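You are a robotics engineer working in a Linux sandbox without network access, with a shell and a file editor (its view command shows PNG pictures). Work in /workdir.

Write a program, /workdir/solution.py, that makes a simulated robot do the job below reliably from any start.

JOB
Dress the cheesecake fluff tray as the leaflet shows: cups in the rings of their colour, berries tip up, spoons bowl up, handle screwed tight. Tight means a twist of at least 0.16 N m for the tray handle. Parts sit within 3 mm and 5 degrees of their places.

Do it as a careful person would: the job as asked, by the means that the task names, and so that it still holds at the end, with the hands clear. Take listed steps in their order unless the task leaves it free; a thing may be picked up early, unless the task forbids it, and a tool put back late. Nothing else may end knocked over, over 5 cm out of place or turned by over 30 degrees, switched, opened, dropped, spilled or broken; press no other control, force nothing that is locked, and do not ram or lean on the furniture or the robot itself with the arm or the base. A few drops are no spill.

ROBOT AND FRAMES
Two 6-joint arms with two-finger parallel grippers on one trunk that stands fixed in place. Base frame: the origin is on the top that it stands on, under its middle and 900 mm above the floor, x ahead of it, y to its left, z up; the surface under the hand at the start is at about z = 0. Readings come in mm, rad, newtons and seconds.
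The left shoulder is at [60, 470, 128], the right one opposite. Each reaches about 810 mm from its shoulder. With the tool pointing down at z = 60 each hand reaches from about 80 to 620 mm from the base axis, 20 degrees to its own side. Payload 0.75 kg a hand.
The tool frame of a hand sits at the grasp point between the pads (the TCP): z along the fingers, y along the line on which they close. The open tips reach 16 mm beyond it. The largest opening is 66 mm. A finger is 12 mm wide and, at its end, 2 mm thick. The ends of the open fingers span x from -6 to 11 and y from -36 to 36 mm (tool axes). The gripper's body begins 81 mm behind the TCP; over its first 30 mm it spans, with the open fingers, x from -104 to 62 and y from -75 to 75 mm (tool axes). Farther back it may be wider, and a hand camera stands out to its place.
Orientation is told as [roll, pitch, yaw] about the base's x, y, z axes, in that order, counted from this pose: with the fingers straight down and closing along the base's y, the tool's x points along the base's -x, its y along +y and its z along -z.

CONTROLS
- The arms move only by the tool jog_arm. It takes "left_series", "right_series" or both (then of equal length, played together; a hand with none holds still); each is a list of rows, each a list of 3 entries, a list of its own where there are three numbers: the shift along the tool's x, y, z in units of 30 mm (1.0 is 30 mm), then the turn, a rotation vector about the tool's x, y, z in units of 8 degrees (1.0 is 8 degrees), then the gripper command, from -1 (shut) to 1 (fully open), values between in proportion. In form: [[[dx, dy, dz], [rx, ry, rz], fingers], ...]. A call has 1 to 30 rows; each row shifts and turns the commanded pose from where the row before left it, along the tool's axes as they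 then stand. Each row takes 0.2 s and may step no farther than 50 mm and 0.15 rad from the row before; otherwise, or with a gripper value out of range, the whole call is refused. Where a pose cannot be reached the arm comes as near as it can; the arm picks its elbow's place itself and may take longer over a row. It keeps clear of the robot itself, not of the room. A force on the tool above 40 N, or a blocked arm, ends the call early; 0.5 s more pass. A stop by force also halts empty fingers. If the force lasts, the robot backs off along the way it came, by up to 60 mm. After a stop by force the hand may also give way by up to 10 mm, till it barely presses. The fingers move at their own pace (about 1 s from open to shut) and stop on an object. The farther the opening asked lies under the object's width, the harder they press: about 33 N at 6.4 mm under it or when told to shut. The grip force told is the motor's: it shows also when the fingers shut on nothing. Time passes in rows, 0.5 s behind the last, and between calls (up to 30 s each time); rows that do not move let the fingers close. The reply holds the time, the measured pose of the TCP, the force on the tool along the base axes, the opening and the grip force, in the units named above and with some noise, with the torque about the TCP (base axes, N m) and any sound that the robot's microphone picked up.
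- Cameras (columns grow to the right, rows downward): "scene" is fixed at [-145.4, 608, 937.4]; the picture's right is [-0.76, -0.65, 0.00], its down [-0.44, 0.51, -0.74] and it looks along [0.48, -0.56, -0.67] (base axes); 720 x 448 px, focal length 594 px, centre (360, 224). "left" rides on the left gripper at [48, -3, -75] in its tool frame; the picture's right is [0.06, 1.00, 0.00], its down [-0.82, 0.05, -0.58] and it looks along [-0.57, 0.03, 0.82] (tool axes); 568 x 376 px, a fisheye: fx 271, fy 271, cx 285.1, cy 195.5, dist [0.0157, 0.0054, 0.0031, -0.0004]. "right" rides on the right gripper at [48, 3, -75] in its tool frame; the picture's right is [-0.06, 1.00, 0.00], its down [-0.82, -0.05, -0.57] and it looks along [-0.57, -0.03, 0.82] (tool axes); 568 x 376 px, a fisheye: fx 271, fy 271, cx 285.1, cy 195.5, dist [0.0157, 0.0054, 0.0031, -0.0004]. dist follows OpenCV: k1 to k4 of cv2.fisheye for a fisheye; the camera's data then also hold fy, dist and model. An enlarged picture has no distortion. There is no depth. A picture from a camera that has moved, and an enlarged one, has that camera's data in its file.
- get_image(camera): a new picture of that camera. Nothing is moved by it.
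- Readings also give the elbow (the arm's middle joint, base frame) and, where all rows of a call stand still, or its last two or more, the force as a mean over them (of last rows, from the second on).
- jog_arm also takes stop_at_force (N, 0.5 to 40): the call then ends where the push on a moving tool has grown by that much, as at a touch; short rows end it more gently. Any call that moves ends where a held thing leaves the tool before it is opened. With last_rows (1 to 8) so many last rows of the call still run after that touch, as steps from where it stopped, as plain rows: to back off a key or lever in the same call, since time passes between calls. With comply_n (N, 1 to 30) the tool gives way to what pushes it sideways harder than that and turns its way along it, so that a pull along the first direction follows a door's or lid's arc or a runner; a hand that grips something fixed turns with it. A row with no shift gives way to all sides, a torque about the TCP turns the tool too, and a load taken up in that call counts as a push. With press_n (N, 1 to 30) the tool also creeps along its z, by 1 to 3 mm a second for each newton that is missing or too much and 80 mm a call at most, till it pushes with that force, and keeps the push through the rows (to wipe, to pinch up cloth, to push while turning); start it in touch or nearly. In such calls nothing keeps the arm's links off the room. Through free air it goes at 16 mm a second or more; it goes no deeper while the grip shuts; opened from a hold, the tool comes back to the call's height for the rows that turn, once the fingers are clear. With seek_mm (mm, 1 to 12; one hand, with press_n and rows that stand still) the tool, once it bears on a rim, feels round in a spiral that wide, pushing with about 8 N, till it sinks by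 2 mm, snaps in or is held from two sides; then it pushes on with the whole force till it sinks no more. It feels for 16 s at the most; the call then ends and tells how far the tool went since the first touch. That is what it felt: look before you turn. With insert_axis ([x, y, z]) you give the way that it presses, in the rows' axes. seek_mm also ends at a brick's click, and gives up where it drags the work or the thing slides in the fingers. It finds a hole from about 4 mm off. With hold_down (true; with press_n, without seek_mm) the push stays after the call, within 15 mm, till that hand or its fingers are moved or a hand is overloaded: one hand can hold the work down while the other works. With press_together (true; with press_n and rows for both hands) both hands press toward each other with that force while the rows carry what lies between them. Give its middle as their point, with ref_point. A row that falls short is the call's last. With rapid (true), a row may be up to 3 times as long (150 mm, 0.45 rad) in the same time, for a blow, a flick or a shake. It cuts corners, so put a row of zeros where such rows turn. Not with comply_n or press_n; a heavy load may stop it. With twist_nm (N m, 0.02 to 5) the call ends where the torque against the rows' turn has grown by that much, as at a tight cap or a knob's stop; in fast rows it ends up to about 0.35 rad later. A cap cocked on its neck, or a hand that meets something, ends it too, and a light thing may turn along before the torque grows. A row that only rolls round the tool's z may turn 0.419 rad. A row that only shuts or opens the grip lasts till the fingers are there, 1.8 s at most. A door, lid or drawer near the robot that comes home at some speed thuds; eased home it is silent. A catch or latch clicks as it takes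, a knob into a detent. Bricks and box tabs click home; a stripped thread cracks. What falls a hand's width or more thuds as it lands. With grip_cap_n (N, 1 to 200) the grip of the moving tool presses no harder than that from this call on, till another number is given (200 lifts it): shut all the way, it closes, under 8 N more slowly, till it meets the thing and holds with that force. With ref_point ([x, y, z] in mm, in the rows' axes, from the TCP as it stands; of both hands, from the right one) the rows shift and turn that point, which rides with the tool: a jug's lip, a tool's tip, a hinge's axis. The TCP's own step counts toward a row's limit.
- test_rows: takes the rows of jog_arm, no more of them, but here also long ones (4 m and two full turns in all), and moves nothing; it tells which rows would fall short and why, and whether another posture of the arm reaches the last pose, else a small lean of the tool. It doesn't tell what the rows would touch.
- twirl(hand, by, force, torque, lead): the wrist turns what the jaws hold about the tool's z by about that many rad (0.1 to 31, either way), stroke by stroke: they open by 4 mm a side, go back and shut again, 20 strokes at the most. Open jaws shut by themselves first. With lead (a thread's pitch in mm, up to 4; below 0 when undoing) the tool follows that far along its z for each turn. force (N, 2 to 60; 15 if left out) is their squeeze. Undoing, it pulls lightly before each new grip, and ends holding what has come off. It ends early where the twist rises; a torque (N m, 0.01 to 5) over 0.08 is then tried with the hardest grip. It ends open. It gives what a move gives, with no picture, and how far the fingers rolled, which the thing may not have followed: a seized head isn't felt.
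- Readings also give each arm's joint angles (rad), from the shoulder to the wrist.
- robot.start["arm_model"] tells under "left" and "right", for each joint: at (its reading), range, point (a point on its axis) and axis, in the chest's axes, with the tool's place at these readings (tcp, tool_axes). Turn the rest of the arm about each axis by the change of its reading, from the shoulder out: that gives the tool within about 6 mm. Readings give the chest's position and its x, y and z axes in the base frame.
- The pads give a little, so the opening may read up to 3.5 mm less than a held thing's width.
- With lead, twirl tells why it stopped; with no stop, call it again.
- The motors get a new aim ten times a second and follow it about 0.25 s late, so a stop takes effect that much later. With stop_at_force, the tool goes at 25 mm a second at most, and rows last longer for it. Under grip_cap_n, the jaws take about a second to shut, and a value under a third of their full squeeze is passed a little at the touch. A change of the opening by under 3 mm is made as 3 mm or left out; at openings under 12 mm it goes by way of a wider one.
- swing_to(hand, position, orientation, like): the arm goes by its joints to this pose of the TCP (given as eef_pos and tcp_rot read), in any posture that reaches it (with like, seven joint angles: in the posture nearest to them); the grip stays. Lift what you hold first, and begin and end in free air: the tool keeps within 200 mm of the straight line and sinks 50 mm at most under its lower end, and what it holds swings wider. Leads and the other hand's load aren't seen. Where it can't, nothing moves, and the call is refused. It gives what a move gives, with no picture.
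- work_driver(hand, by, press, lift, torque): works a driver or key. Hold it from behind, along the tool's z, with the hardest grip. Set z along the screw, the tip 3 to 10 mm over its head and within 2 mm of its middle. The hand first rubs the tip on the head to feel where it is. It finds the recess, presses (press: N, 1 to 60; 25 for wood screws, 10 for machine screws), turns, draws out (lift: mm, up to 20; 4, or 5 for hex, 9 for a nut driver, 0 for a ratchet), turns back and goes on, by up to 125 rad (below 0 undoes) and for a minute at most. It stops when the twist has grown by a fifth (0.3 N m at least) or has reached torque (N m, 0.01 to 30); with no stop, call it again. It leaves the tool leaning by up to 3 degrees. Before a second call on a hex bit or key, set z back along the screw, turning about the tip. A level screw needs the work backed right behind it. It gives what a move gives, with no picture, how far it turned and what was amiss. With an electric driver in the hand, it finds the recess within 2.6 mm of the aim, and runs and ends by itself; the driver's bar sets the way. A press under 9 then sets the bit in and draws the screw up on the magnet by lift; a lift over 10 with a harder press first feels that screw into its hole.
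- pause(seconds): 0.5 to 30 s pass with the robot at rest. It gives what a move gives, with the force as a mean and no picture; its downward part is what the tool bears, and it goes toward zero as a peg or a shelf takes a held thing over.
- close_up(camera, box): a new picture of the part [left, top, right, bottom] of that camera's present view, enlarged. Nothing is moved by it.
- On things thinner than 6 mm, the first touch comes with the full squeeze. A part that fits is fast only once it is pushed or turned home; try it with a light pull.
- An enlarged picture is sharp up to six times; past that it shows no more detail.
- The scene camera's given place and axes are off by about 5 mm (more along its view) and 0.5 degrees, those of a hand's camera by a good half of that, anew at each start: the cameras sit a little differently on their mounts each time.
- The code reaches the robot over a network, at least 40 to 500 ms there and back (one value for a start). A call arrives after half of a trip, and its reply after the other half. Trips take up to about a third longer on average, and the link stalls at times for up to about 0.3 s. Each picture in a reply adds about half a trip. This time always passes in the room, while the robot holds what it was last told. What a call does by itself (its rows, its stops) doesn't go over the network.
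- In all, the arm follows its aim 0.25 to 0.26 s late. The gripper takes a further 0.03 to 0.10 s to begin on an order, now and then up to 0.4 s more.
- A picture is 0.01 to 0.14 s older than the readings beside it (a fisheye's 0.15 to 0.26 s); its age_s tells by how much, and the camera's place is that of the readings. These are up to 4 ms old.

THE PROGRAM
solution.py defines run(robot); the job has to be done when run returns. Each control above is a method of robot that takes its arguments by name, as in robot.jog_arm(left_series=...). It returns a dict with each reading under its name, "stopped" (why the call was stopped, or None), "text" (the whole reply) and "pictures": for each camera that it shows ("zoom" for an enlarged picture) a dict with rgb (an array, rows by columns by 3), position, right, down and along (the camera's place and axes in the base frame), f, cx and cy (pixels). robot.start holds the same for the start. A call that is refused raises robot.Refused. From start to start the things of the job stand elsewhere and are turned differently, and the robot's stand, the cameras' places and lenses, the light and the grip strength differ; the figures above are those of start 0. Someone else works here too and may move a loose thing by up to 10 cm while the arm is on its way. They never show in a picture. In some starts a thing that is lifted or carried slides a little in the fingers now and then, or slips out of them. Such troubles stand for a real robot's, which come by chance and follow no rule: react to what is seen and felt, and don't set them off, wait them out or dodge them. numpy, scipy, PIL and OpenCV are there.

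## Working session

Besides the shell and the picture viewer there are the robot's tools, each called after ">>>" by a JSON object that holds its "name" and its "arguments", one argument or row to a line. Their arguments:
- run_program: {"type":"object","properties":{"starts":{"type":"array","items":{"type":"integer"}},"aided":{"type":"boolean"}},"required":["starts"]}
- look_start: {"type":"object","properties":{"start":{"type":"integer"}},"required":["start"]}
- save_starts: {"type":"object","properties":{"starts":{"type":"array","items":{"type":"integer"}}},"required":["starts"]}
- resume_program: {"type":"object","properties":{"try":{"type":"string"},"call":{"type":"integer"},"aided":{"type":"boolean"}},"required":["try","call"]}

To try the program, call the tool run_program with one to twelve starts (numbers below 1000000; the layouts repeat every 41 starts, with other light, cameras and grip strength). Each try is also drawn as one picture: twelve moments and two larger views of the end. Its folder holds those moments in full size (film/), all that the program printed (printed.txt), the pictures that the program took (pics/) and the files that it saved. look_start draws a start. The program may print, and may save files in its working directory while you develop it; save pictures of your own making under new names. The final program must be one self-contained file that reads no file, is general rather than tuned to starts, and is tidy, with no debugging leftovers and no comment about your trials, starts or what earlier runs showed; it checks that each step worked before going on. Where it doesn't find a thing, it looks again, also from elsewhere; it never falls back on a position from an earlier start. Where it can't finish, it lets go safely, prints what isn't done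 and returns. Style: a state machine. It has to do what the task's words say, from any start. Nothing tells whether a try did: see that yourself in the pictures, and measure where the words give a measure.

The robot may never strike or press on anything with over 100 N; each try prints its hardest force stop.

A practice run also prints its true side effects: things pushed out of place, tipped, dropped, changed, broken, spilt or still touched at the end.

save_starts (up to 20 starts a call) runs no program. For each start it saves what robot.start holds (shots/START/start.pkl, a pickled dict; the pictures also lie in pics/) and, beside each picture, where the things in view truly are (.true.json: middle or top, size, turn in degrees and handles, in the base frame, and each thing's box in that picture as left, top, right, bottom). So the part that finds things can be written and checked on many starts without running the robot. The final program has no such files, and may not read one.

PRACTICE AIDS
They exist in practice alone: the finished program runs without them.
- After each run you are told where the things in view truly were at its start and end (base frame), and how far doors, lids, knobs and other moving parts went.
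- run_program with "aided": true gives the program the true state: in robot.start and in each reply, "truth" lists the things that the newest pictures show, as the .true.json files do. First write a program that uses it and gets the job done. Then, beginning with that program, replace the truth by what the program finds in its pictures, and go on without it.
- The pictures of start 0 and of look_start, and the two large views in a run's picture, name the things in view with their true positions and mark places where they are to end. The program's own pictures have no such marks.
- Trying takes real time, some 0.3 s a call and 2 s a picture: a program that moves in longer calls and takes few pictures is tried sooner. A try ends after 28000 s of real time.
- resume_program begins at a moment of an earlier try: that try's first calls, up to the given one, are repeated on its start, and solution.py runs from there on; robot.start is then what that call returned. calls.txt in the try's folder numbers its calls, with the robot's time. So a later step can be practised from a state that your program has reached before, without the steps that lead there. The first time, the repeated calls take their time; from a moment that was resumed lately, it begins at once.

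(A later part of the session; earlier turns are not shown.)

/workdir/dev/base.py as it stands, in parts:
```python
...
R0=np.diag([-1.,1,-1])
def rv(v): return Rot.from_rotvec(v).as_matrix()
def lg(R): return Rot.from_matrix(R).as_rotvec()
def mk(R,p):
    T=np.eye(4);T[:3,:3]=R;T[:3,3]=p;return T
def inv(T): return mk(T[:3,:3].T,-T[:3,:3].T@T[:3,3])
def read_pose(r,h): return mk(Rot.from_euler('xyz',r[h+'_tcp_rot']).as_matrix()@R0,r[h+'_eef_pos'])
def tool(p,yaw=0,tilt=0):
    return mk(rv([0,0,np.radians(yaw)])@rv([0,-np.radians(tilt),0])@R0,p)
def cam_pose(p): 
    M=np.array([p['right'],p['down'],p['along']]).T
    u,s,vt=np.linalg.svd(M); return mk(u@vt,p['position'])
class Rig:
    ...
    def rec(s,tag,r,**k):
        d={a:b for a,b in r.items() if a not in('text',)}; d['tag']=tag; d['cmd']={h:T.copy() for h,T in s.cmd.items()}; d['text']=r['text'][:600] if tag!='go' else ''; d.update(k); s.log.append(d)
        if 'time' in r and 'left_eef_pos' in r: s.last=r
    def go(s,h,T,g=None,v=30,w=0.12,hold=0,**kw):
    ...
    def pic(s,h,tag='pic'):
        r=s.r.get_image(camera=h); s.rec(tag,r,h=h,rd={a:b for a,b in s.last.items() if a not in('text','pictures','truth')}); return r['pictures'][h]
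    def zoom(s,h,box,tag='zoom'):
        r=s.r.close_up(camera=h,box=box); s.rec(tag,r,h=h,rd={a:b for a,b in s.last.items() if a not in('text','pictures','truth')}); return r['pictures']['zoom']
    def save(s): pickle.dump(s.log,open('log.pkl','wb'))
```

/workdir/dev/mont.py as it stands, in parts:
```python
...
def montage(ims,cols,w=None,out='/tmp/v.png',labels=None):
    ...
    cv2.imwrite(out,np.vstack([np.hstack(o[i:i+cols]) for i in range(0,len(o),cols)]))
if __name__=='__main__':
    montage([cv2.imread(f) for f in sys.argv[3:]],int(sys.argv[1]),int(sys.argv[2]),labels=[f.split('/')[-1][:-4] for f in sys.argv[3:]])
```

View /tmp/v.png

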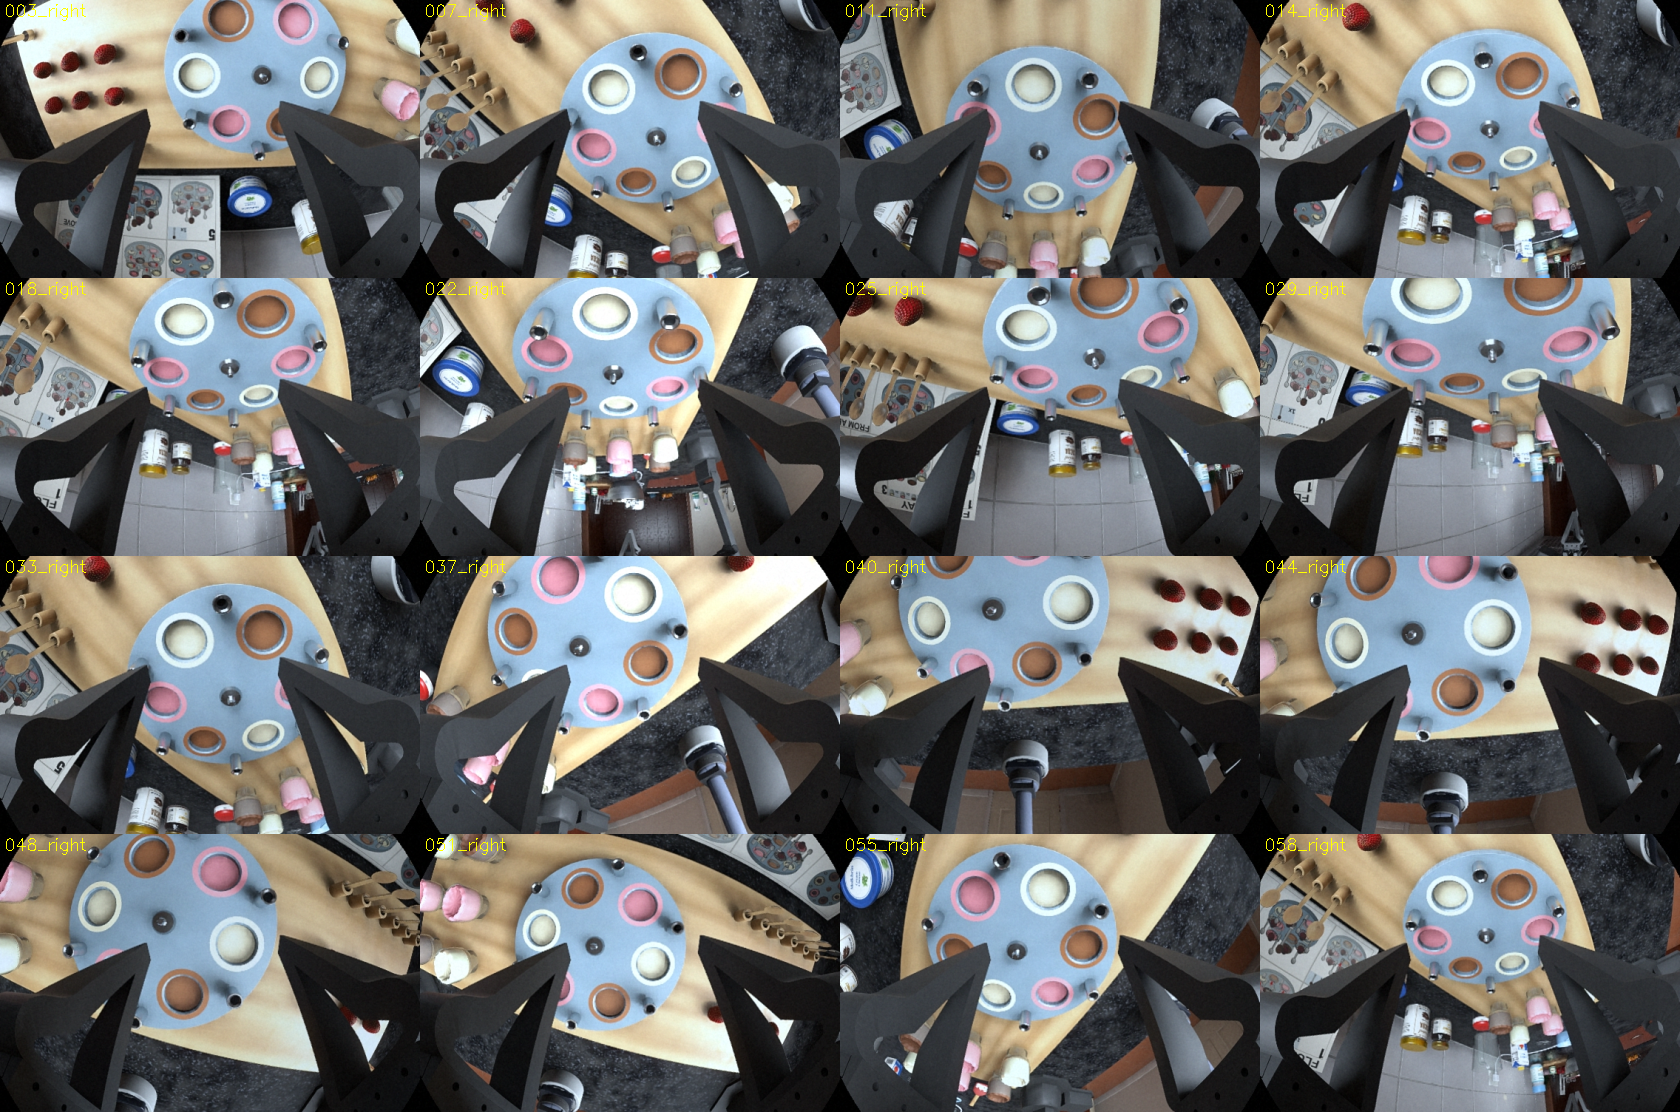

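```bash
cd /workdir/dev; cat > kin.py <<'E'
from base import *
class Kin:
    def __init__(s,start,h):
        m=start['arm_model'][h]; k=[0,1,3,4,5,6]
        s.q0=np.array(m['at'])[k]; s.rng=np.array(m['range'])[k]
        s.pt=np.array(m['point'])[k]+[0,0,128]; s.ax=np.array(m['axis'])[k]; s.ax/=np.linalg.norm(s.ax,axis=1)[:,None]
        u,_,vt=np.linalg.svd(np.array(m['tool_axes']).T); s.T0=mk(u@vt,np.array(m['tcp'])+[0,0,128])
    def fk(s,q,jac=False):
        T=np.eye(4); A=[];P=[]
        for i in range(6):
            A.append(T[:3,:3]@s.ax[i]);P.append(T[:3,:3]@s.pt[i]+T[:3,3])
            R=cv2.Rodrigues(s.ax[i]*(q[i]-s.q0[i]))[0]; T=T@mk(R,s.pt[i]-R@s.pt[i])
        T=T@s.T0
        if not jac: return T
        A=np.array(A);P=np.array(P)
        return T,np.vstack([np.cross(A,T[:3,3]-P).T,A.T]),P
    def ik(s,G,q):
        q=np.array(q,float)
        for _ in range(50):
            T,J,_=s.fk(q,True); e=np.r_[G[:3,3]-T[:3,3],lg(G[:3,:3]@T[:3,:3].T)]
            d=np.linalg.solve(J,e); d*=min(1,0.3/np.abs(d).max()); q+=d
            if np.abs(d).max()<1e-7: break
        return q
def joints(r,h): return np.array(r[h+'_joint angles'])[[0,1,3,4,5,6]]
E
cat > a1.py <<'E'
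from kin import *
np.set_printoptions(precision=1,suppress=True,linewidth=200)
L=pickle.load(open('../runs/006_start0/log.pkl','rb'))
for h in('right','left'):
    K=Kin(L[0],h)
    for r in L:
        if r['tag'] in('go','pause') and r['h']==h:
            q=joints(r,h);T,J,P=K.fk(q,True);M=read_pose(r,h)
            qc=K.ik(r['cmd'][h],q)
            tau=J.T@np.r_[np.array(r[h+'_contact_force'])/1000,r[h+'_wrist_torque']]
            if r['tag']=='go': print(h[0],'fk',T[:3,3]-M[:3,3],'err',M[:3,3]-r['cmd'][h][:3,3],'dq mrad',(q-qc)*1000,'tau',np.round(tau*10,1), 'F',r[h+'_contact_force']); qq=q
            elif np.abs(q-qq).max()>0.0015: print('     creep',(q-qq)*1000)
E
python3 a1.py
```

```text
r fk [-0.1 -0.  -0.4] err [-0.4 -1.3  0.7] dq mrad [ 0.9 -1.6  1.6 -3.7  5.  -0.4] tau [-1.5  7.1 20.9 -0.6 17.5 -0.1] F [-4.1, -7.5, -3.6]
     creep [ 0.  0. -2.  0.  0.  0.]
r fk [ 0.6 -0.3 -0. ] err [  3.1   2.7 -11.3] dq mrad [-3.  31.6 -9.6 -3.1  3.7 10.5] tau [ -4.6  -6.7 -32.4  -2.2 -23.2  -0. ] F [7.2, 10.2, 4.3]
     creep [ 2. -2.  1.  0.  0.  0.]
r fk [-0.2  0.2  0.9] err [  1.1   3.2 -10.9] dq mrad [  3.7  29.4 -10.2  -2.5   5.6   4.4] tau [  2.4  -1.2 -27.7   0.4 -21.2   0.2] F [5.9, 10.0, 2.8]
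     creep [0. 0. 2. 0. 0. 0.]
r fk [0.4 0.  0. ] err [ 2.2  2.4 -7.9] dq mrad [ -0.4  28.1 -12.3  -4.5   8.5  -0.1] tau [ -4.8  -2.1 -22.6  -2.3 -13.7  -0.4] F [4.9, 5.9, 2.5]
r fk [-0.   0.  -0.3] err [ 1.6  1.1 -7.6] dq mrad [-0.3 21.4 -4.8 -4.   7.2  3.4] tau [ -2.    2.4 -23.5  -1.2 -14.8   0.1] F [4.8, 7.3, 1.6]
     creep [ 0. -2.  0.  0.  0.  0.]
r fk [ 0.   0.4 -0.1] err [-1.7 -2.2  0.1] dq mrad [ 1.2 -7.4  7.9 -3.6  0.2 -0.7] tau [-0.1  1.5 11.4 -2.4  6.8  0. ] F [-2.0, -2.9, -0.9]
r fk [ 0.  -0.2  0.1] err [-0.5 -2.4  0.5] dq mrad [ 0.6 -8.3  8.9 -4.7  0.2 -0.4] tau [-6.9  5.5 26.7  1.9 15.3 -0.1] F [-2.1, -7.4, -2.7]
     creep [ 0.  0. -2.  0.  0.  0.]
r fk [ 0.2 -0.1  0.4] err [ 1.   2.3 -9.2] dq mrad [ 0.2 24.8 -7.9  0.4  5.7 -0.1] tau [  8.    4.7 -18.7   1.1 -10.9  -0.1] F [2.4, 7.6, 0.3]
r fk [ 0.  -0.1  0.6] err [-1.5 -1.2  0.9] dq mrad [ 4.5 -6.7  5.3 -7.   1.9  0.3] tau [ 0.7 13.7 33.4 -0.4 19.2 -0.4] F [-5.4, -9.0, -5.1]
     creep [ 0.  2. -1.  0.  0.  0.]
r fk [-0.4  0.3  0.3] err [-0.7 -0.8  0.1] dq mrad [ 2.4 -4.3  5.4 -2.2 -0.9  3.8] tau [ 0.7 14.2 32.  -0.2 22.   0.2] F [-5.7, -9.2, -5.0]
     creep [ 0.  0. -2.  0.  0.  0.]
r fk [ 0.6 -0.  -0.2] err [-0.4 -0.8  0.3] dq mrad [ 0.4 -1.8  2.7 -4.3 -0.1  3. ] tau [-0.9  2.4  8.1 -0.6  7.3  0.1] F [-1.3, -2.5, -0.7]
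r fk [0.7 0.2 0.5] err [  2.7   2.5 -13.5] dq mrad [-3.2 33.4 -9.7 -1.1  2.5 -4.8] tau [  2.8  -7.  -33.1  -0.7 -24.4  -0.4] F [6.2, 11.4, 4.0]
     creep [ 2. -2.  2.  0.  0.  0.]
r fk [-0.   0.1 -0.1] err [  1.3   2.4 -12. ] dq mrad [ 1.  31.4 -8.6 -2.5  8.4  2.7] tau [  6.   -1.7 -28.6  -1.  -20.1   0.7] F [4.2, 9.9, 2.5]
     creep [ 0. -1.  2.  0.  0.  0.]
r fk [-0.2  0.1  0.4] err [-3.1 -1.1  0.1] dq mrad [ 7.8 -8.2 11.2 -7.2  0.1  1.3] tau [-2.3 11.6 31.5  2.7 20.1 -0.3] F [-4.9, -8.7, -5.4]
     creep [-2.  0. -1.  0.  0.  0.]
r fk [-0.1  0.1 -0. ] err [0.2 1.5 3.4] dq mrad [  2.7   0.2 -11.7  -2.2   2.5  -8. ] tau [  2.3 -14.2 -16.1   0.4  -6.1  -0.2] F [1.4, 3.0, 3.8]
     creep [0. 2. 1. 0. 0. 0.]
r fk [-0.1  0.   0.2] err [ 2.   2.1 -7.1] dq mrad [-2.7 19.6 -3.5  3.2  1.8 -9.3] tau [ -1.5   0.6 -19.5  -0.4 -14.   -0.2] F [3.9, 5.8, 2.1]
     creep [0. 0. 2. 0. 0. 0.]
r fk [-0.1 -0.3  0.1] err [-0.9  0.   0.2] dq mrad [ 2.9 -1.6  1.6 -3.7  2.  -6.4] tau [-0.5 16.3 33.5 -0.9 23.6  0.1] F [-6.4, -10.9, -7.0]
     creep [ 0.  0. -2.  0.  0.  0.]
r fk [-0.  -0.1  0. ] err [ 5.1  2.7 -3.7] dq mrad [ 1.2 22.4 -9.1  4.8 -2.7 -2. ] tau [  3.2  -1.2 -19.8   2.  -13.9   0.5] F [5.5, 2.8, 3.3]
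r fk [ 0.2  0.1 -0.1] err [ 4.9  1.8 -3.8] dq mrad [-2.8 22.4 -8.1  6.8 -2.7 -3. ] tau [  2.    1.1 -20.7   1.2 -15.9   0.4] F [6.6, 2.6, 3.1]
l fk [-0.2 -0.1  0.1] err [-1.1  1.5  3.1] dq mrad [-3.5 -7.5 -3.7 -0.2  3.9 -4.8] tau [  2.  -10.8  -8.1   1.6   4.3  -0.1] F [-1.2, -0.4, 4.0]
l fk [0.3 0.3 0.1] err [ 2.3  0.  -2.1] dq mrad [ -0.7  16.6 -22.2 -10.8  15.6  -3.2] tau [-5.5 19.8 36.6 -1.2 29.9 -0.3] F [-7.0, 14.5, -8.3]
     creep [2. 0. 0. 0. 0. 2.]
l fk [ 0.4  0.3 -0.4] err [  3.2  -3.4 -15.4] dq mrad [  1.6  42.9 -14.4 -12.1   9.2   4. ] tau [  1.4 -10.7 -35.8  -0.1 -25.2  -0.4] F [6.7, -12.4, 5.4]
     creep [ 0. -2.  2.  0. -1.  0.]
l fk [-0.4 -0.1 -0.2] err [  1.3  -3.2 -14.9] dq mrad [  8.   37.2  -7.1 -13.6   5.7   9.6] tau [  0.1  -5.6 -29.9   0.  -22.   -0.2] F [6.4, -10.2, 3.6]
     creep [-2. -1.  2.  0.  0.  0.]
l fk [ 0.1 -0.1  0.6] err [  2.5  -1.4 -12.2] dq mrad [  2.1  30.8  -5.9 -12.7   6.6   2.6] tau [ -4.3  -3.9 -27.5  -2.3 -16.7  -0.1] F [5.3, -7.5, 3.1]
     creep [0. 0. 2. 0. 0. 0.]
l fk [ 0.2 -0.2  0.2] err [  2.3  -1.7 -11.5] dq mrad [  0.9  30.6  -7.9 -10.1   9.1  -0.4] tau [ -4.   -4.1 -30.8  -2.4 -17.1   0.1] F [5.4, -7.9, 3.2]
     creep [ 0.  0.  2. -1. -2.  0.]
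l fk [0.6 0.1 0.7] err [-1.   2.  -3.6] dq mrad [ 0.7 -3.  11.2 -7.3 -5.4 -0.7] tau [ 6.9  7.9 28.1 -2.8 14.2 -0.4] F [-5.5, 5.4, -3.5]
     creep [ 0.  2. -1.  0.  0.  0.]
l fk [-0.  -0.1 -0.2] err [ 0.9  1.9 -4. ] dq mrad [-2.3  4.2  6.5 -2.4  0.6 -5.6] tau [-10.7  14.1  35.3   2.5  17.5   0.1] F [-1.6, 8.6, -4.8]
l fk [ 0.1  0.1 -0.5] err [  1.5  -2.8 -12.9] dq mrad [  3.5  34.6  -9.3 -14.1   7.8   6.8] tau [  4.8   0.9 -24.7  -0.3 -13.3  -0.5] F [3.5, -8.2, 1.2]
     creep [ 0. -2.  2.  0.  0. -2.]
l fk [-0.5 -0.2 -0.5] err [-0.   1.1 -3.2] dq mrad [  4.2   2.6   8.4 -10.   -1.3   2.9] tau [ 1.3 13.2 32.   0.5 19.6  0.6] F [-5.7, 9.3, -4.8]
     creep [-2.  0. -2.  0.  0.  0.]
l fk [ 0.  -0.2 -0.1] err [-0.2  0.1 -3.9] dq mrad [  4.8  11.8  -6.2 -11.3   9.8   2.2] tau [ 3.7 19.5 37.4  2.3 25.5  0.1] F [-7.6, 11.8, -6.9]
     creep [ 0.  0. -2.  0.  0.  0.]
l fk [0.2 0.  0.3] err [ 0.3  0.  -3.7] dq mrad [ 2.8 12.3 -9.  -9.4 10.7 -1.7] tau [ 1.2 -0.9  6.7 -0.1  8.  -0. ] F [-2.0, 3.0, -0.3]
l fk [-0.  -0.3  0.1] err [  2.9  -2.8 -16.7] dq mrad [  0.8  45.2 -18.3  -8.4  13.2  -4.6] tau [  2.6  -2.5 -23.9   0.  -20.3  -0. ] F [5.0, -9.9, 2.6]
     creep [ 0. -2.  0.  0.  0.  0.]
l fk [ 0.6 -0.2  0.7] err [  2.6  -2.3 -16.3] dq mrad [-1.5 38.  -8.5 -6.3  6.3  0.8] tau [ 10.3  -8.2 -32.3  -0.3 -21.1   0.4] F [3.4, -10.4, 3.7]
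     creep [0. 0. 2. 0. 0. 0.]
l fk [0.6 0.  0.4] err [-0.9  0.3 -3.5] dq mrad [ 3.3  2.7  6.  -8.2  0.3 -2.1] tau [-5.5 19.7 39.7  3.4 25.2  0.1] F [-5.4, 10.9, -7.3]
l fk [-0.5 -0.2  0.5] err [ 0.7 -1.3 -5.5] dq mrad [  7.4  17.2 -11.4 -15.3   9.3  -4.3] tau [  3.4 -16.6 -24.7   0.3 -13.1   0.1] F [3.4, -6.9, 5.2]
     creep [-2.  0.  2.  0. -2.  0.]
l fk [-0.4  0.1 -0.6] err [  3.4  -3.3 -11. ] dq mrad [ 0.2 32.9 -7.8 -6.3  6.6 -4.1] tau [  4.6  -4.  -29.2   1.8 -18.   -0. ] F [3.6, -8.7, 4.1]
     creep [ 0. -2.  0.  0.  0.  0.]
l fk [ 0.  -0.2 -0.3] err [-0.2 -0.7 -3.3] dq mrad [  5.3   9.6  -4.2 -10.8   4.6  -3.2] tau [ 1.5 19.1 36.3  0.1 29.4 -0.1] F [-8.1, 13.7, -8.1]
     creep [ 0.  0. -2.  0.  0.  0.]
l fk [-0.2  0.  -0.2] err [ 5.7 -3.8 -3. ] dq mrad [ 11.5  22.5 -10.7  -5.2  -5.1   9.2] tau [ -1.1  -2.6 -22.8  -1.1 -15.2   0. ] F [6.4, -1.3, 4.0]
```

```bash
cd /workdir/dev; cat > cam.py <<'E'
from kin import *
import json
class Cam:
    def __init__(s,p,T=None):
        s.rgb=p['rgb']; s.T=cam_pose(p) if T is None else T; s.f=p['f']; s.c=np.array([p['cx'],p['cy']])-0.5; s.k=np.array(p['dist']) if p.get('model')=='fisheye' else None
    def proj(s,P,T=None):
        T=s.T if T is None else T
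        X=(np.asarray(P,float)-T[:3,3])@T[:3,:3]
        if s.k is None: return X[...,:2]/X[...,2:]*s.f+s.c
        r=np.hypot(X[...,0],X[...,1])+1e-9; t=np.arctan2(r,X[...,2]); t2=t*t
        d=t*(1+t2*(s.k[0]+t2*(s.k[1]+t2*(s.k[2]+t2*s.k[3]))))
        return X[...,:2]*(d/r*s.f)[...,None]+s.c
    def ray(s,uv):
        x=(np.asarray(uv,float)-s.c)/s.f
        if s.k is None: X=np.concatenate([x,np.ones_like(x[...,:1])],-1)
        else:
            d=np.linalg.norm(x,axis=-1)+1e-9;t=d.copy()
            for _ in range(8):
                t2=t*t;t=d/(1+t2*(s.k[0]+t2*(s.k[1]+t2*(s.k[2]+t2*s.k[3]))))
            X=np.concatenate([x*(np.sin(t)/d)[...,None],np.cos(t)[...,None]],-1)
        X=X@s.T[:3,:3].T; return X/np.linalg.norm(X,axis=-1,keepdims=True)
    def hit(s,uv,z):
        d=s.ray(uv); return s.T[:3,3]+d*((z-s.T[2,3])/d[...,2])[...,None]
    def top(s,c,z,half,res):
        g=np.arange(half,-half,-res); X,Y=np.meshgrid(c[0]+g,c[1]+g,indexing='ij')
        uv=s.proj(np.stack([X,Y,np.full_like(X,z)],-1)).astype(np.float32)
        return cv2.remap(s.rgb,uv[...,0],uv[...,1],cv2.INTER_LINEAR)
def load(f):
    p=json.load(open(f+'.json')); p['rgb']=cv2.imread(f+'.png')[:,:,::-1].copy(); return p
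def circ(c,r,n=60):
    a=np.linspace(0,2*np.pi,n,endpoint=False); return np.asarray(c,float)+r*np.stack([np.cos(a),np.sin(a),0*a],1)
def draw(im,uv,col=(0,255,0),s=1,closed=True):
    cv2.polylines(im,[np.round(((uv+0.5)*s-0.5)*16).astype(np.int32)],closed,col,1,cv2.LINE_AA,4)
E
cat > a2.py <<'E'
from cam import *
C=Cam(load('../runs/004_start0/pics/003_zoom'))
im=C.top([325,-10],82,140,0.3)[:,:,::-1].copy()
for v in range(-120,121,20):
    u=int((140-v)/0.3); cv2.line(im,(u,0),(u,8),(0,255,0)); cv2.putText(im,str(v),(u-10,22),0,0.4,(0,255,0)); cv2.line(im,(0,u),(8,u),(0,255,0)); cv2.putText(im,str(v),(10,u+4),0,0.4,(0,255,0))
cv2.imwrite('/tmp/v.png',im)
E
python3 a2.py
```

```text
(no output)
```

View /tmp/v.png

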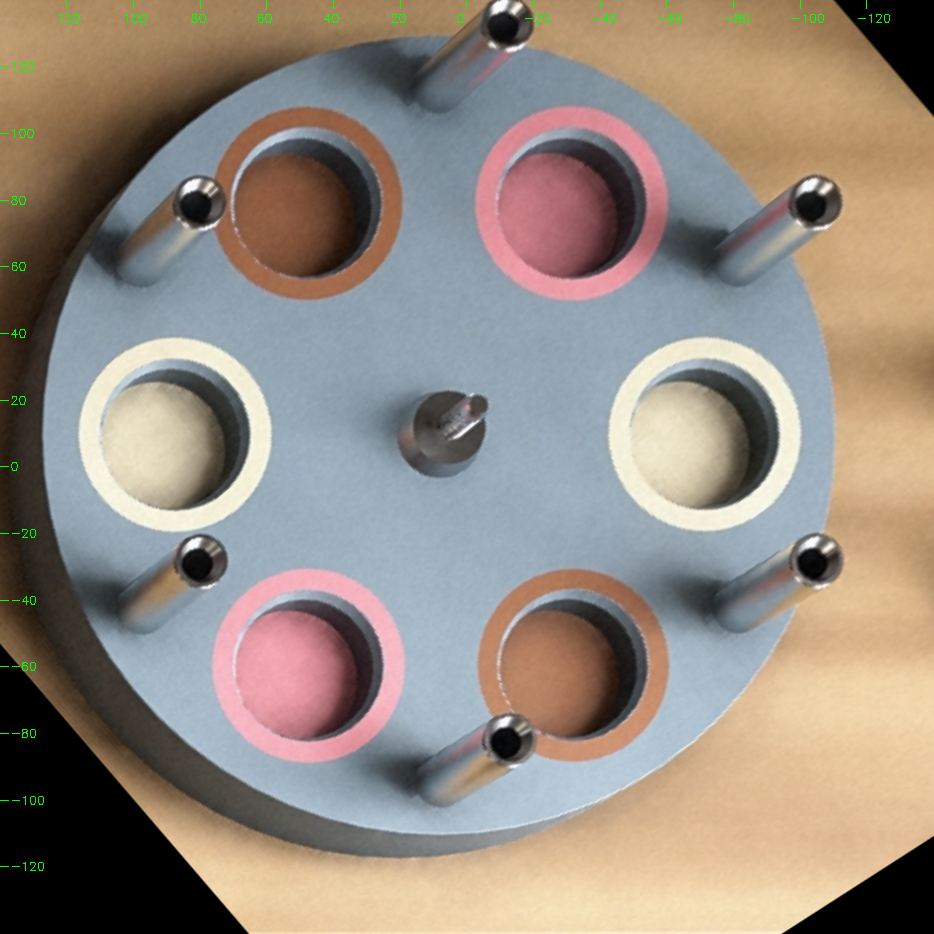

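```bash
cd /workdir/dev; cat > pnp.py <<'E'
from cam import *
from scipy.ndimage import gaussian_filter1d
from scipy.optimize import least_squares
def sample(img,uv):
    sh=uv.shape[:-1]; u=uv.reshape(-1,sh[-1],2).astype(np.float32)
    return cv2.remap(img,u[...,0],u[...,1],cv2.INTER_LINEAR,borderMode=cv2.BORDER_REPLICATE).reshape(sh+img.shape[2:])
def warm(rgb):
    f=cv2.GaussianBlur(rgb.astype(np.float32),(0,0),0.7)+12
    return np.log(f[...,0]/f[...,2])
def tray_model(c,ZT=82,RR=29,RT=120,RW=80):
    P=[];N=[];I=[]
    for k in range(6):
        a=np.radians(30+60*k); o=np.array([c[0]+RW*np.cos(a),c[1]+RW*np.sin(a),ZT]); p=circ(o,RR,48);P.append(p);N.append((p-o)/RR);I+=[k]*48
    o=np.array([c[0],c[1],ZT]);p=circ(o,RT,120);P.append(p);N.append(-(p-o)/RT);I+=[6]*120
    return np.vstack(P),np.vstack(N),np.array(I)
def edges(C,P,N,R):
    """N points to the blue side"""
    uv=C.proj(P); t=C.proj(P+np.cross(N,[0,0,1])*0.2)-uv; t/=np.linalg.norm(t,axis=1)[:,None]; n=np.stack([t[:,1],-t[:,0]],1)
    dn=((C.proj(P+N)-uv)*n).sum(1); n*=np.sign(dn)[:,None]; dn=np.abs(dn)
    s=np.arange(-R-4,R+4.01,0.5); g=uv[:,None]+s[None,:,None]*n[:,None]
    f=C.rgb.astype(np.float32)
    col=(sample(f,g)+sample(f,g+t[:,None])+sample(f,g-t[:,None]))/3
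    w=np.log((col[...,0]+12)/(col[...,2]+12))
    d=-gaussian_filter1d(w,2,axis=1,order=1)*5; d[:,:8]=0;d[:,-8:]=0
    i=(d*np.exp(-0.3*(s/R)**2)).argmax(1); ar=np.arange(len(P))
    a=col[ar,i-5];b=col[ar,i+5]; dv=b-a; nv=np.linalg.norm(dv,axis=1)+1e-6
    idx=i[:,None]+np.arange(-5,6); al=((col[ar[:,None],idx]-a[:,None])*dv[:,None]).sum(2)/nv[:,None]**2
    off=s[i]+ (5-(al.sum(1)-0.5*(al[:,0]+al[:,-1])))*0.5
    ok=(d[ar,i]>0.12)&(b[:,2]>b[:,0]+8)&(a[:,0]>a[:,2]-3)&(b.mean(1)>75)&(a.mean(1)>60)&(uv[:,0]>6)&(uv[:,0]<C.rgb.shape[1]-7)&(uv[:,1]>6)&(uv[:,1]<C.rgb.shape[0]-7)
    return uv+off[:,None]*n,n,ok
def pert(T,x): return mk(rv(x[3:])@T[:3,:3],T[:3,3]+x[:3])
def coarse(C,c):
    top=C.top(c,82,200,2); w=warm(top); m=((w<-0.1)&(top.mean(2)>75)).astype(np.float32)-((w>0.0)&(top.mean(2)>60))
    t=-0.3*np.ones((131,131),np.float32); cv2.circle(t,(65,65),60,1,-1)
    for k in range(6):
        a=np.radians(30+60*k); cv2.circle(t,(int(65-40*np.sin(a)),int(65-40*np.cos(a))),15,-1.5,-1)
    r=cv2.matchTemplate(m.astype(np.float32),t,cv2.TM_CCORR); j,i=cv2.minMaxLoc(r)[3]
    return np.array([200-2*(i+65),200-2*(j+65),0])
def solve(C,c,geo={}):
    C.T=pert(C.T,np.r_[-coarse(C,c),0,0,0]); P,N,I=tray_model(c,**geo)
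    for R in(10,7,4,2,2):
        e,n,ok=edges(C,P,N,R); T=C.T
        if R<5:
            ok&=(I<6)|(((P-T[:3,3])*N).sum(1)<0)
        f=lambda x:((C.proj(P[ok],pert(T,x))-e[ok])*n[ok]).sum(1)
        o=least_squares(f,np.zeros(6),loss='cauchy',f_scale=R/5,x_scale=[1,1,1,.005,.005,.005]); C.T=pert(T,o.x)
    r=f(o.x); good=np.abs(r)<1
    return dict(P=P[ok][good],N=N[ok][good],I=I[ok][good],e=e[ok][good],n=n[ok][good],r=r[good])
if __name__=='__main__':
    import sys
    from mont import montage
    np.set_printoptions(precision=2,suppress=True,linewidth=200)
    out={}
    for run in sys.argv[1:]:
        L=pickle.load(open(f'../runs/{run}/log.pkl','rb')); c=L[0]['truth'][0]['centre']; ims=[]; out[run]=[]
        for r in L:
            if r['tag']!='pic': continue
            h=r['h'];C=Cam(r['pictures'][h]);T0=C.T.copy(); o=solve(C,c); M=read_pose(r['rd'],h); X=inv(M)@T0; Mt=C.T@inv(X)
            print(h[0],len(o['r']),'%.2f'%o['r'].std(),'rim %.2f ring %.2f'%(np.median(o['r'][o['I']==6]),np.median(o['r'][o['I']<6])),'dcam',C.T[:3,3]-T0[:3,3],'dtcp',Mt[:3,3]-M[:3,3],'drot',np.degrees(lg(C.T[:3,:3]@T0[:3,:3].T)),'in tool',np.degrees(lg(M[:3,:3].T@Mt[:3,:3])))
            out[run].append(dict(h=h,T=C.T,T0=T0,M=M,q=joints(r['rd'],h),rd=r['rd'],cmd=r['cmd'][h],o=o,p={k:v for k,v in r['pictures'][h].items()}))
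            im=C.rgb[:,:,::-1].copy()
            for p in o['e']: cv2.circle(im,tuple(int(round(v)) for v in p),1,(0,255,0),-1)
            ims.append(im)
        pickle.dump((L[0],out[run]),open(f'pnp_{run}.pkl','wb'))
    montage(ims[:12],4,420)
E
python3 pnp.py 006_start0 006_start2 | cut -c1-170 | awk 'NR<=34 || NR%3==0'
```

```text
r 212 0.20 rim -0.09 ring -0.00 dcam [ 5.61 -5.26 -3.12] dtcp [ 4.66 -6.06 -3.69] drot [-1.17  0.76  0.9 ] in tool [ 1.17  0.75 -0.91]
r 261 0.20 rim -0.10 ring 0.06 dcam [ 7.93 -4.22 -2.61] dtcp [ 6.02 -5.32 -3.86] drot [-1.18  1.05  0.88] in tool [-0.    1.57 -0.89]
r 235 0.21 rim -0.11 ring 0.04 dcam [ 7.52 -2.23 -3.12] dtcp [ 5.3  -3.87 -4.14] drot [-1.24  1.12  0.89] in tool [-1.1   1.25 -0.9 ]
r 236 0.25 rim -0.13 ring 0.06 dcam [ 8.2  -4.05 -3.48] dtcp [ 6.48 -4.93 -5.27] drot [-1.36  0.86  0.89] in tool [-0.14  1.6  -0.9 ]
r 256 0.24 rim -0.16 ring 0.03 dcam [ 8.21 -3.57 -4.38] dtcp [ 6.91 -4.1  -6.53] drot [-1.53  0.58  0.78] in tool [-0.02  1.58 -0.89]
r 301 0.24 rim -0.16 ring -0.04 dcam [ 6.56 -0.98 -3.93] dtcp [ 4.07 -1.64 -5.29] drot [-0.97  0.88  1.34] in tool [-1.43  0.96 -0.72]
r 247 0.22 rim -0.20 ring 0.03 dcam [ 8.86 -5.21 -4.  ] dtcp [ 8.41 -6.09 -5.51] drot [-1.81  0.28  0.37] in tool [ 1.04  1.15 -1.04]
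r 264 0.23 rim -0.20 ring 0.02 dcam [ 8.41 -3.62 -4.35] dtcp [ 7.41 -3.9  -6.66] drot [-1.64  0.42  0.66] in tool [ 0.05  1.58 -0.89]
r 242 0.20 rim -0.09 ring 0.07 dcam [ 7.79 -4.07 -2.74] dtcp [ 5.92 -5.28 -4.06] drot [-1.26  0.98  0.89] in tool [-0.09  1.58 -0.9 ]
r 304 0.25 rim -0.11 ring -0.04 dcam [ 6.35 -1.13 -3.76] dtcp [ 4.59 -3.43 -3.94] drot [-1.36  0.97  0.86] in tool [-1.66  0.13 -0.86]
r 181 0.20 rim -0.09 ring 0.07 dcam [ 5.07 -0.8  -4.53] dtcp [ 3.72 -3.46 -3.74] drot [-1.45  1.01  0.93] in tool [-1.44 -1.   -0.93]
r 200 0.22 rim -0.15 ring 0.05 dcam [ 5.39 -1.17 -5.17] dtcp [ 4.12 -3.92 -4.61] drot [-1.65  0.89  0.64] in tool [-1.52 -0.88 -0.92]
r 261 0.22 rim -0.14 ring 0.03 dcam [ 5.63 -1.3  -6.2 ] dtcp [ 4.85 -4.21 -5.93] drot [-1.85  0.53  0.33] in tool [-1.28 -1.12 -0.96]
r 266 0.20 rim -0.08 ring 0.03 dcam [ 5.48 -1.56 -5.7 ] dtcp [ 4.61 -4.06 -5.52] drot [-1.59  0.57  0.35] in tool [-1.02 -1.08 -0.87]
r 266 0.23 rim -0.10 ring 0.02 dcam [ 6.98 -1.01 -3.25] dtcp [ 4.95 -3.12 -3.85] drot [-1.36  1.07  0.84] in tool [-1.62  0.62 -0.85]
r 250 0.23 rim -0.10 ring 0.04 dcam [ 7.86 -3.78 -3.96] dtcp [ 6.33 -4.5  -5.8 ] drot [-1.37  0.7   0.86] in tool [-0.09  1.52 -0.88]
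r 214 0.17 rim -0.11 ring 0.04 dcam [ 5.4  -5.09 -3.33] dtcp [ 4.54 -5.89 -3.85] drot [-1.16  0.68  0.88] in tool [ 1.16  0.69 -0.88]
l 275 0.30 rim -0.10 ring -0.10 dcam [-1.8  -0.86  0.76] dtcp [-4.51 -2.59 -0.97] drot [-3.3   1.9   3.27] in tool [ 3.29  1.94 -3.25]
l 270 0.23 rim -0.18 ring -0.02 dcam [-4.53 -1.94 -1.99] dtcp [-5.1  -4.09 -1.31] drot [-3.31  2.17  4.07] in tool [ 3.93 -1.04 -3.97]
l 141 0.27 rim -0.15 ring -0.08 dcam [-7.36 -1.23 -3.04] dtcp [-6.24 -5.15 -0.59] drot [-3.13  1.95  4.55] in tool [ 2.13 -3.15 -4.45]
l 234 0.23 rim -0.17 ring -0.04 dcam [-6.55 -2.84 -2.24] dtcp [-5.53 -3.7  -0.88] drot [-3.83  2.82  4.65] in tool [ 3.32 -1.44 -5.58]
l 239 0.23 rim -0.17 ring 0.01 dcam [-6.5  -3.07 -0.52] dtcp [-4.15 -2.22  0.92] drot [-4.08  3.46  4.63] in tool [ 2.36 -1.29 -6.55]
l 130 0.25 rim -0.12 ring 0.02 dcam [-6.54 -0.71  0.53] dtcp [-0.5  -2.67  5.31] drot [-3.66  2.89  5.81] in tool [-0.36 -3.64 -6.49]
l 262 0.27 rim -0.22 ring -0.03 dcam [-5.26 -1.9  -1.77] dtcp [-5.45 -0.04 -3.63] drot [-4.15  3.64  4.07] in tool [ 2.7   1.11 -6.2 ]
l 201 0.23 rim -0.16 ring -0.01 dcam [-4.75 -1.4  -0.22] dtcp [-1.16  0.78  1.32] drot [-4.39  3.81  4.8 ] in tool [ 1.44 -1.35 -7.27]
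l 253 0.27 rim -0.21 ring -0.04 dcam [-4.76 -1.53 -2.57] dtcp [-4.77 -3.69 -1.49] drot [-3.42  2.18  4.36] in tool [ 3.78 -1.49 -4.35]
l 250 0.23 rim -0.19 ring -0.08 dcam [-4.47  2.82 -4.53] dtcp [-5.27 -3.73 -1.14] drot [-3.26  2.36  3.79] in tool [-0.93 -3.95 -3.76]
l 190 0.22 rim -0.22 ring -0.03 dcam [-2.45  4.37 -3.36] dtcp [-5.26 -3.16 -1.02] drot [-3.26  2.42  3.88] in tool [-3.25 -2.48 -3.84]
l 219 0.21 rim -0.21 ring -0.06 dcam [-2.49  4.45 -4.66] dtcp [-5.88 -2.98 -2.89] drot [-3.55  2.52  3.79] in tool [-2.91 -2.66 -4.22]
l 212 0.34 rim -0.19 ring -0.23 dcam [-3.15  5.53 -4.57] dtcp [-7.62 -1.48 -3.91] drot [-3.92  2.86  3.81] in tool [-2.75 -1.48 -5.32]
l 296 0.31 rim -0.14 ring -0.23 dcam [-2.82  4.15 -3.8 ] dtcp [-6.88 -2.74 -3.11] drot [-4.03  2.67  3.  ] in tool [-3.   -1.16 -4.69]
l 214 0.23 rim -0.27 ring 0.02 dcam [-5.58  1.61 -4.23] dtcp [-5.29 -4.17 -0.93] drot [-3.32  2.09  3.95] in tool [ 0.2  -3.95 -3.92]
l 258 0.21 rim -0.19 ring -0.01 dcam [-7.45 -3.56 -1.31] dtcp [-6.4  -4.2   0.12] drot [-3.87  3.05  4.2 ] in tool [ 3.15 -1.39 -5.49]
l 292 0.28 rim -0.11 ring -0.09 dcam [-1.08 -0.6   0.92] dtcp [-3.96 -2.44 -0.9 ] drot [-3.37  2.04  3.24] in tool [ 3.36  2.07 -3.23]
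r 265 0.21 rim -0.16 ring -0.06 dcam [-5.69  4.43 -4.63] dtcp [-2.34  4.95 -2.94] drot [-0.39 -3.29  1.78] in tool [ 2.8  -1.85 -1.69]
r 251 0.21 rim -0.19 ring -0.07 dcam [-3.43  4.12 -2.41] dtcp [-3.49  5.81  0.06] drot [-0.6  -3.84  2.62] in tool [ 1.81 -1.72 -3.97]
r 225 0.24 rim -0.26 ring -0.06 dcam [-4.72  4.98 -2.23] dtcp [-6.36  7.2   0.31] drot [-0.69 -3.91  2.98] in tool [ 0.95 -1.69 -4.57]
r 182 0.18 rim -0.26 ring -0.05 dcam [-5.06  7.16 -0.76] dtcp [-1.45  5.2  -2.97] drot [-0.57 -2.73  1.48] in tool [-0.56  2.73 -1.49]
r 262 0.18 rim -0.14 ring -0.06 dcam [-7.53  7.53  2.36] dtcp [-2.57  5.86  1.85] drot [-0.88 -3.16  1.8 ] in tool [-0.97  2.66 -2.45]
r 266 0.18 rim -0.20 ring -0.09 dcam [-8.34  6.26 -6.1 ] dtcp [-4.1   6.27 -3.25] drot [-0.59 -3.27  0.87] in tool [ 0.6  -3.27 -0.87]
l 280 0.20 rim -0.20 ring -0.01 dcam [-0.11 -2.7  -1.59] dtcp [ 2.36 -0.41 -2.86] drot [ 1.73 -2.07 -0.35] in tool [-2.07  1.73  0.31]
l 191 0.24 rim -0.23 ring -0.03 dcam [-1.25 -2.61 -3.13] dtcp [-1.14 -1.21 -5.76] drot [ 1.98 -1.57 -0.75] in tool [-0.97  1.98  1.46]
l 302 0.20 rim -0.21 ring -0.05 dcam [ 0.08 -3.17 -3.04] dtcp [ 2.83 -0.94 -3.  ] drot [ 1.87 -2.3  -0.38] in tool [-2.95  0.23  0.4 ]
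l 270 0.21 rim -0.19 ring -0.06 dcam [ 0.29 -1.27 -0.93] dtcp [ 2.75  0.92 -1.94] drot [ 1.38 -1.71 -0.35] in tool [1.32 1.71 0.54]
l 290 0.20 rim -0.18 ring 0.01 dcam [-0.62 -2.18 -0.78] dtcp [ 1.84 -0.07 -2.62] drot [ 1.56 -1.96 -0.17] in tool [-0.89  2.34  0.2 ]
```

```bash
cd /workdir/dev; cat > a3.py <<'E'
from pnp import *
np.set_printoptions(precision=2,suppress=True,linewidth=200)
def grav(K,q):
    T,J,P=K.fk(q,True); A=J[3:].T
    # lumped masses: upper arm, forearm, wrist, hand
    pts=[(1,0.8,(P[1]+P[2])/2+ (P[2]-P[1])*0.2),(2,0.32,(P[2]+P[3])/2),(3,0.41,(P[3]+P[4])/2),(5,0.8,T[:3,3]-T[:3,2]*125-T[:3,0]*12)]
    t=np.zeros(6)
    for j,m,p in pts:
        for i in range(j+1): t[i]+=A[i]@np.cross((p-P[i])/1000,[0,0,-9.81*m])
    return t
for run in('006_start0','006_start2'):
    st,D=pickle.load(open(f'pnp_{run}.pkl','rb'))
    for h in('right','left'):
        K=Kin(st,h); d=[x for x in D if x['h']==h]
        for x in d:
            x['qq']=K.ik(x['M'],x['q']); x['g']=grav(K,x['qq']); x['X']=inv(x['M'])@x['T0']
            x['tau']=K.fk(x['qq'],True)[1].T@np.r_[np.array(x['rd'][h+'_contact_force'])/1000,x['rd'][h+'_wrist_torque']]
        for name,use in(('off',[0]),('off+cam',[0,1]),('off+cam+flex',[0,1,2]),('+base',[0,1,2,3]),('+gain',[0,1,2,4]),('all',[0,1,2,3,4])):
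            m=np.zeros((5,6));m[use]=1
            def res(p):
                p=p.reshape(5,6)*m;r=[]
                for x in d:
                    T=mk(rv(p[3,3:]),p[3,:3]*200)@K.fk(x['qq']+p[0]+p[2]*x['g']+p[4]*(x['qq']-K.q0))@x['X']@mk(rv(p[1,3:]),p[1,:3]*200)
                    E=inv(x['T'])@T
                    r.append(np.r_[E[:3,:3]@[0,0,150]+E[:3,3]-[0,0,150],lg(E[:3,:3])*100])
                return np.r_[np.ravel(r),p.ravel()*3]
            o=least_squares(res,np.zeros(30)); r=o.fun[:-30].reshape(-1,6); p=o.x.reshape(5,6)
            print(run,h,name,'rms',r.std(0),'max',np.abs(r).max(0))
            if name in('off+cam+flex','all'): print('    off',np.degrees(p[0]),'cam',p[1,:3]*200,np.degrees(p[1,3:]),'flex',np.degrees(p[2]),'base',p[3,:3]*200,np.degrees(p[3,3:]),'gain',p[4]*100)
E
python3 a3.py
```

```text
006_start0 right off rms [0.6  0.8  0.73 0.29 0.4  0.24] max [2.22 1.66 1.88 0.67 1.13 0.49]
006_start0 right off+cam rms [0.46 0.65 0.66 0.16 0.32 0.23] max [0.83 1.19 1.07 0.45 0.75 0.53]
006_start0 right off+cam+flex rms [0.37 0.21 0.21 0.15 0.35 0.26] max [0.63 0.42 0.39 0.28 0.79 0.52]
    off [-0.79  0.88 -3.78  0.1   1.43 -2.01] cam [-1.61 -0.48  2.12] [ 0.01 -0.03  0.42] flex [-0.   -0.03  0.86 -0.3  -0.35 -0.57] base [643.08 371.29  36.4 ] [ 34.32 175.97 152.62] gain [ 64.74 447.57 168.25 138.32 534.61 610.35]
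006_start0 right +base rms [0.14 0.13 0.18 0.11 0.09 0.08] max [0.29 0.32 0.35 0.24 0.28 0.25]
006_start0 right +gain rms [0.27 0.17 0.15 0.16 0.31 0.25] max [0.56 0.39 0.27 0.37 0.69 0.57]
006_start0 right all rms [0.13 0.12 0.14 0.12 0.09 0.08] max [0.24 0.24 0.27 0.27 0.27 0.2 ]
    off [-0.47  0.43 -1.3   0.09  1.47 -0.16] cam [-2.07 -0.29  1.88] [-0.06  0.46 -0.46] flex [-0.   -0.06  0.32  0.62 -0.37 -0.32] base [ 2.01 -3.04 -1.9 ] [-0.18  0.1   0.6 ] gain [-0.33  0.47  0.27  0.96  0.17 -0.  ]
006_start0 left off rms [1.08 1.07 0.56 0.56 0.5  0.32] max [2.24 2.1  1.6  1.04 1.11 0.91]
006_start0 left off+cam rms [0.8  1.05 0.62 0.33 0.46 0.25] max [1.81 1.61 1.52 0.74 0.9  0.6 ]
006_start0 left off+cam+flex rms [0.53 0.42 0.34 0.37 0.53 0.34] max [1.17 1.11 0.71 0.85 0.92 0.59]
    off [-0.74 -1.43  6.32  3.61 -2.28  2.39] cam [-1.03 -0.76  2.56] [-0.13  0.84 -1.06] flex [ 0.    0.   -1.16  0.99  0.31  0.01] base [477.08 465.89 834.25] [ 11.03 148.16  91.79] gain [165.01 470.15   7.95 176.47 747.29 707.56]
006_start0 left +base rms [0.26 0.29 0.2  0.21 0.19 0.12] max [0.69 0.59 0.42 0.44 0.45 0.26]
006_start0 left +gain rms [0.5  0.36 0.23 0.33 0.4  0.3 ] max [1.26 0.87 0.48 0.78 0.63 0.63]
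006_start0 left all rms [0.24 0.29 0.19 0.21 0.21 0.1 ] max [0.65 0.62 0.42 0.45 0.49 0.27]
    off [-0.38  0.69  0.42  3.98 -1.89  1.97] cam [-0.43  0.65  0.46] [-0.07  0.54 -0.89] flex [-0.   -0.09 -0.05  0.4  -0.12 -0.08] base [-0.36  1.84 -0.58] [-0.05 -0.53  0.77] gain [-0.68  0.63  0.27  0.2   0.34  0.04]
006_start2 right off rms [0.39 0.49 0.22 0.21 0.23 0.26] max [0.93 1.09 0.52 0.96 0.74 0.61]
006_start2 right off+cam rms [0.33 0.38 0.28 0.24 0.23 0.24] max [0.66 0.67 0.74 0.63 0.42 0.54]
006_start2 right off+cam+flex rms [0.33 0.26 0.18 0.25 0.24 0.26] max [0.6  0.68 0.46 0.67 0.47 0.59]
    off [ 1.64 -0.01  0.44 -3.05 -1.06 -1.1 ] cam [ 1.1  -1.75  0.6 ] [-0.39 -0.36  0.26] flex [ 0.    0.02 -0.1   0.51  0.22  0.4 ] base [1594.09  364.73  190.87] [42.85 32.63 32.54] gain [  2.03 464.36 138.22  70.23 198.84 280.49]
006_start2 right +base rms [0.11 0.17 0.14 0.11 0.1  0.08] max [0.23 0.4  0.28 0.27 0.19 0.17]
006_start2 right +gain rms [0.28 0.27 0.16 0.23 0.21 0.24] max [0.5  0.81 0.39 0.58 0.38 0.51]
006_start2 right all rms [0.11 0.16 0.13 0.1  0.1  0.06] max [0.26 0.31 0.27 0.24 0.22 0.15]
    off [ 1.25  0.03  0.07 -2.77 -1.05 -0.66] cam [-0.06 -0.88 -0.79] [-0.28  0.32 -0.52] flex [-0.    0.01 -0.11 -0.55 -0.28 -0.08] base [-2.15 -0.15 -5.13] [-0.44 -0.12 -0.21] gain [-0.06 -0.11  0.12 -0.4  -0.06 -0.05]
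006_start2 left off rms [0.58 0.54 0.55 0.18 0.24 0.09] max [1.62 1.76 1.49 0.65 1.1  0.32]
006_start2 left off+cam rms [0.37 0.51 0.5  0.19 0.22 0.07] max [0.93 0.98 0.87 0.51 0.58 0.16]
006_start2 left off+cam+flex rms [0.33 0.22 0.2  0.18 0.23 0.11] max [0.8  0.34 0.48 0.36 0.55 0.31]
    off [ 0.82  1.   -2.55 -2.6   0.5   1.77] cam [-0.43 -0.31  1.12] [-0.27 -0.53  1.29] flex [-0.   -0.04  0.51 -0.43 -0.26 -0.49] base [ 25.39  96.71 925.98] [105.15 153.77  27.69] gain [ 38.94 877.5  339.49 258.92 328.41 135.32]
006_start2 left +base rms [0.17 0.21 0.13 0.18 0.12 0.08] max [0.37 0.37 0.27 0.38 0.33 0.21]
006_start2 left +gain rms [0.21 0.24 0.14 0.15 0.21 0.1 ] max [0.52 0.42 0.28 0.37 0.56 0.25]
006_start2 left all rms [0.15 0.19 0.11 0.19 0.12 0.06] max [0.31 0.33 0.25 0.4  0.29 0.17]
    off [ 0.23 -1.25  1.79 -2.44  0.27  0.64] cam [-1.13 -1.05  2.56] [-0.29  0.05  0.4 ] flex [ 0.    0.29 -0.38  0.73  0.5   0.08] base [-0.39 -4.6   5.94] [-0.67 -0.69 -0.45] gain [-0.03 -2.59  0.32  0.1   0.32  0.04]
```

```bash
cd /workdir/dev; cat > e2.py <<'E'
def run(robot):
    g=Rig(robot); h='right'; K=Kin(robot.start,h)
    g.go('left',tool([330,400,300]))
    r=g.go(h,tool([330,-120,230],55,25),hold=2)
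    q=K.ik(g.cmd[h],joints(r,h))
    for s in [1]*14+[-1]*18+[1]*18:
        q=q+s*np.array([2,4,3,2,2,2])*1e-3
        r=g.go(h,K.fk(q)); g.log[-1]['tag']='step'; g.log[-1]['qc']=q.copy()
    for i in range(4):
        r=robot.pause(seconds=3.0); g.rec('step',r,h=h,qc=q.copy())
    # gripper portraits
    cam=cam_pose(robot.start['pictures']['scene']); sc=robot.start['pictures']['scene']
    for side in(0,1):
        p=np.array([300,-80,250.]); v=cam[:3,3]-(p+[0,0,50]); v/=np.linalg.norm(v)
        z=np.array([0,0,-1.]);z-=v*(z@v);z/=np.linalg.norm(z)
        if side==0: x=-v;y=np.cross(z,x)
        else: y=v;x=np.cross(y,z)
        T=mk(np.array([x,y,z]).T,p)
        print(Rot.from_matrix(T[:3,:3]@R0).as_euler('xyz',degrees=True))
        for gg in(1,-1):
            r=g.go(h,T,g=gg,hold=6); print(r['right_eef_pos'],r['right_width'],r['right_joint angles'])
            X=(p-z*70-cam[:3,3])@cam[:3,:3]; uv=X[:2]/X[2]*sc['f']+[sc['cx'],sc['cy']]
            g.zoom('scene',[int(uv[0]-90),int(uv[1]-80),int(uv[0]+90),int(uv[1]+80)],tag='grip'); g.log[-1]['h']=h
    g.save()
E
cat > mk.sh <<'E'
#!/bin/bash
cd /workdir/dev; cat "$@" | grep -v -E "^from (base|kin|cam|pnp|core|solution) import" > ../solution.py
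E
chmod +x mk.sh; ./mk.sh base.py kin.py e2.py
```

```text
(no output)
```

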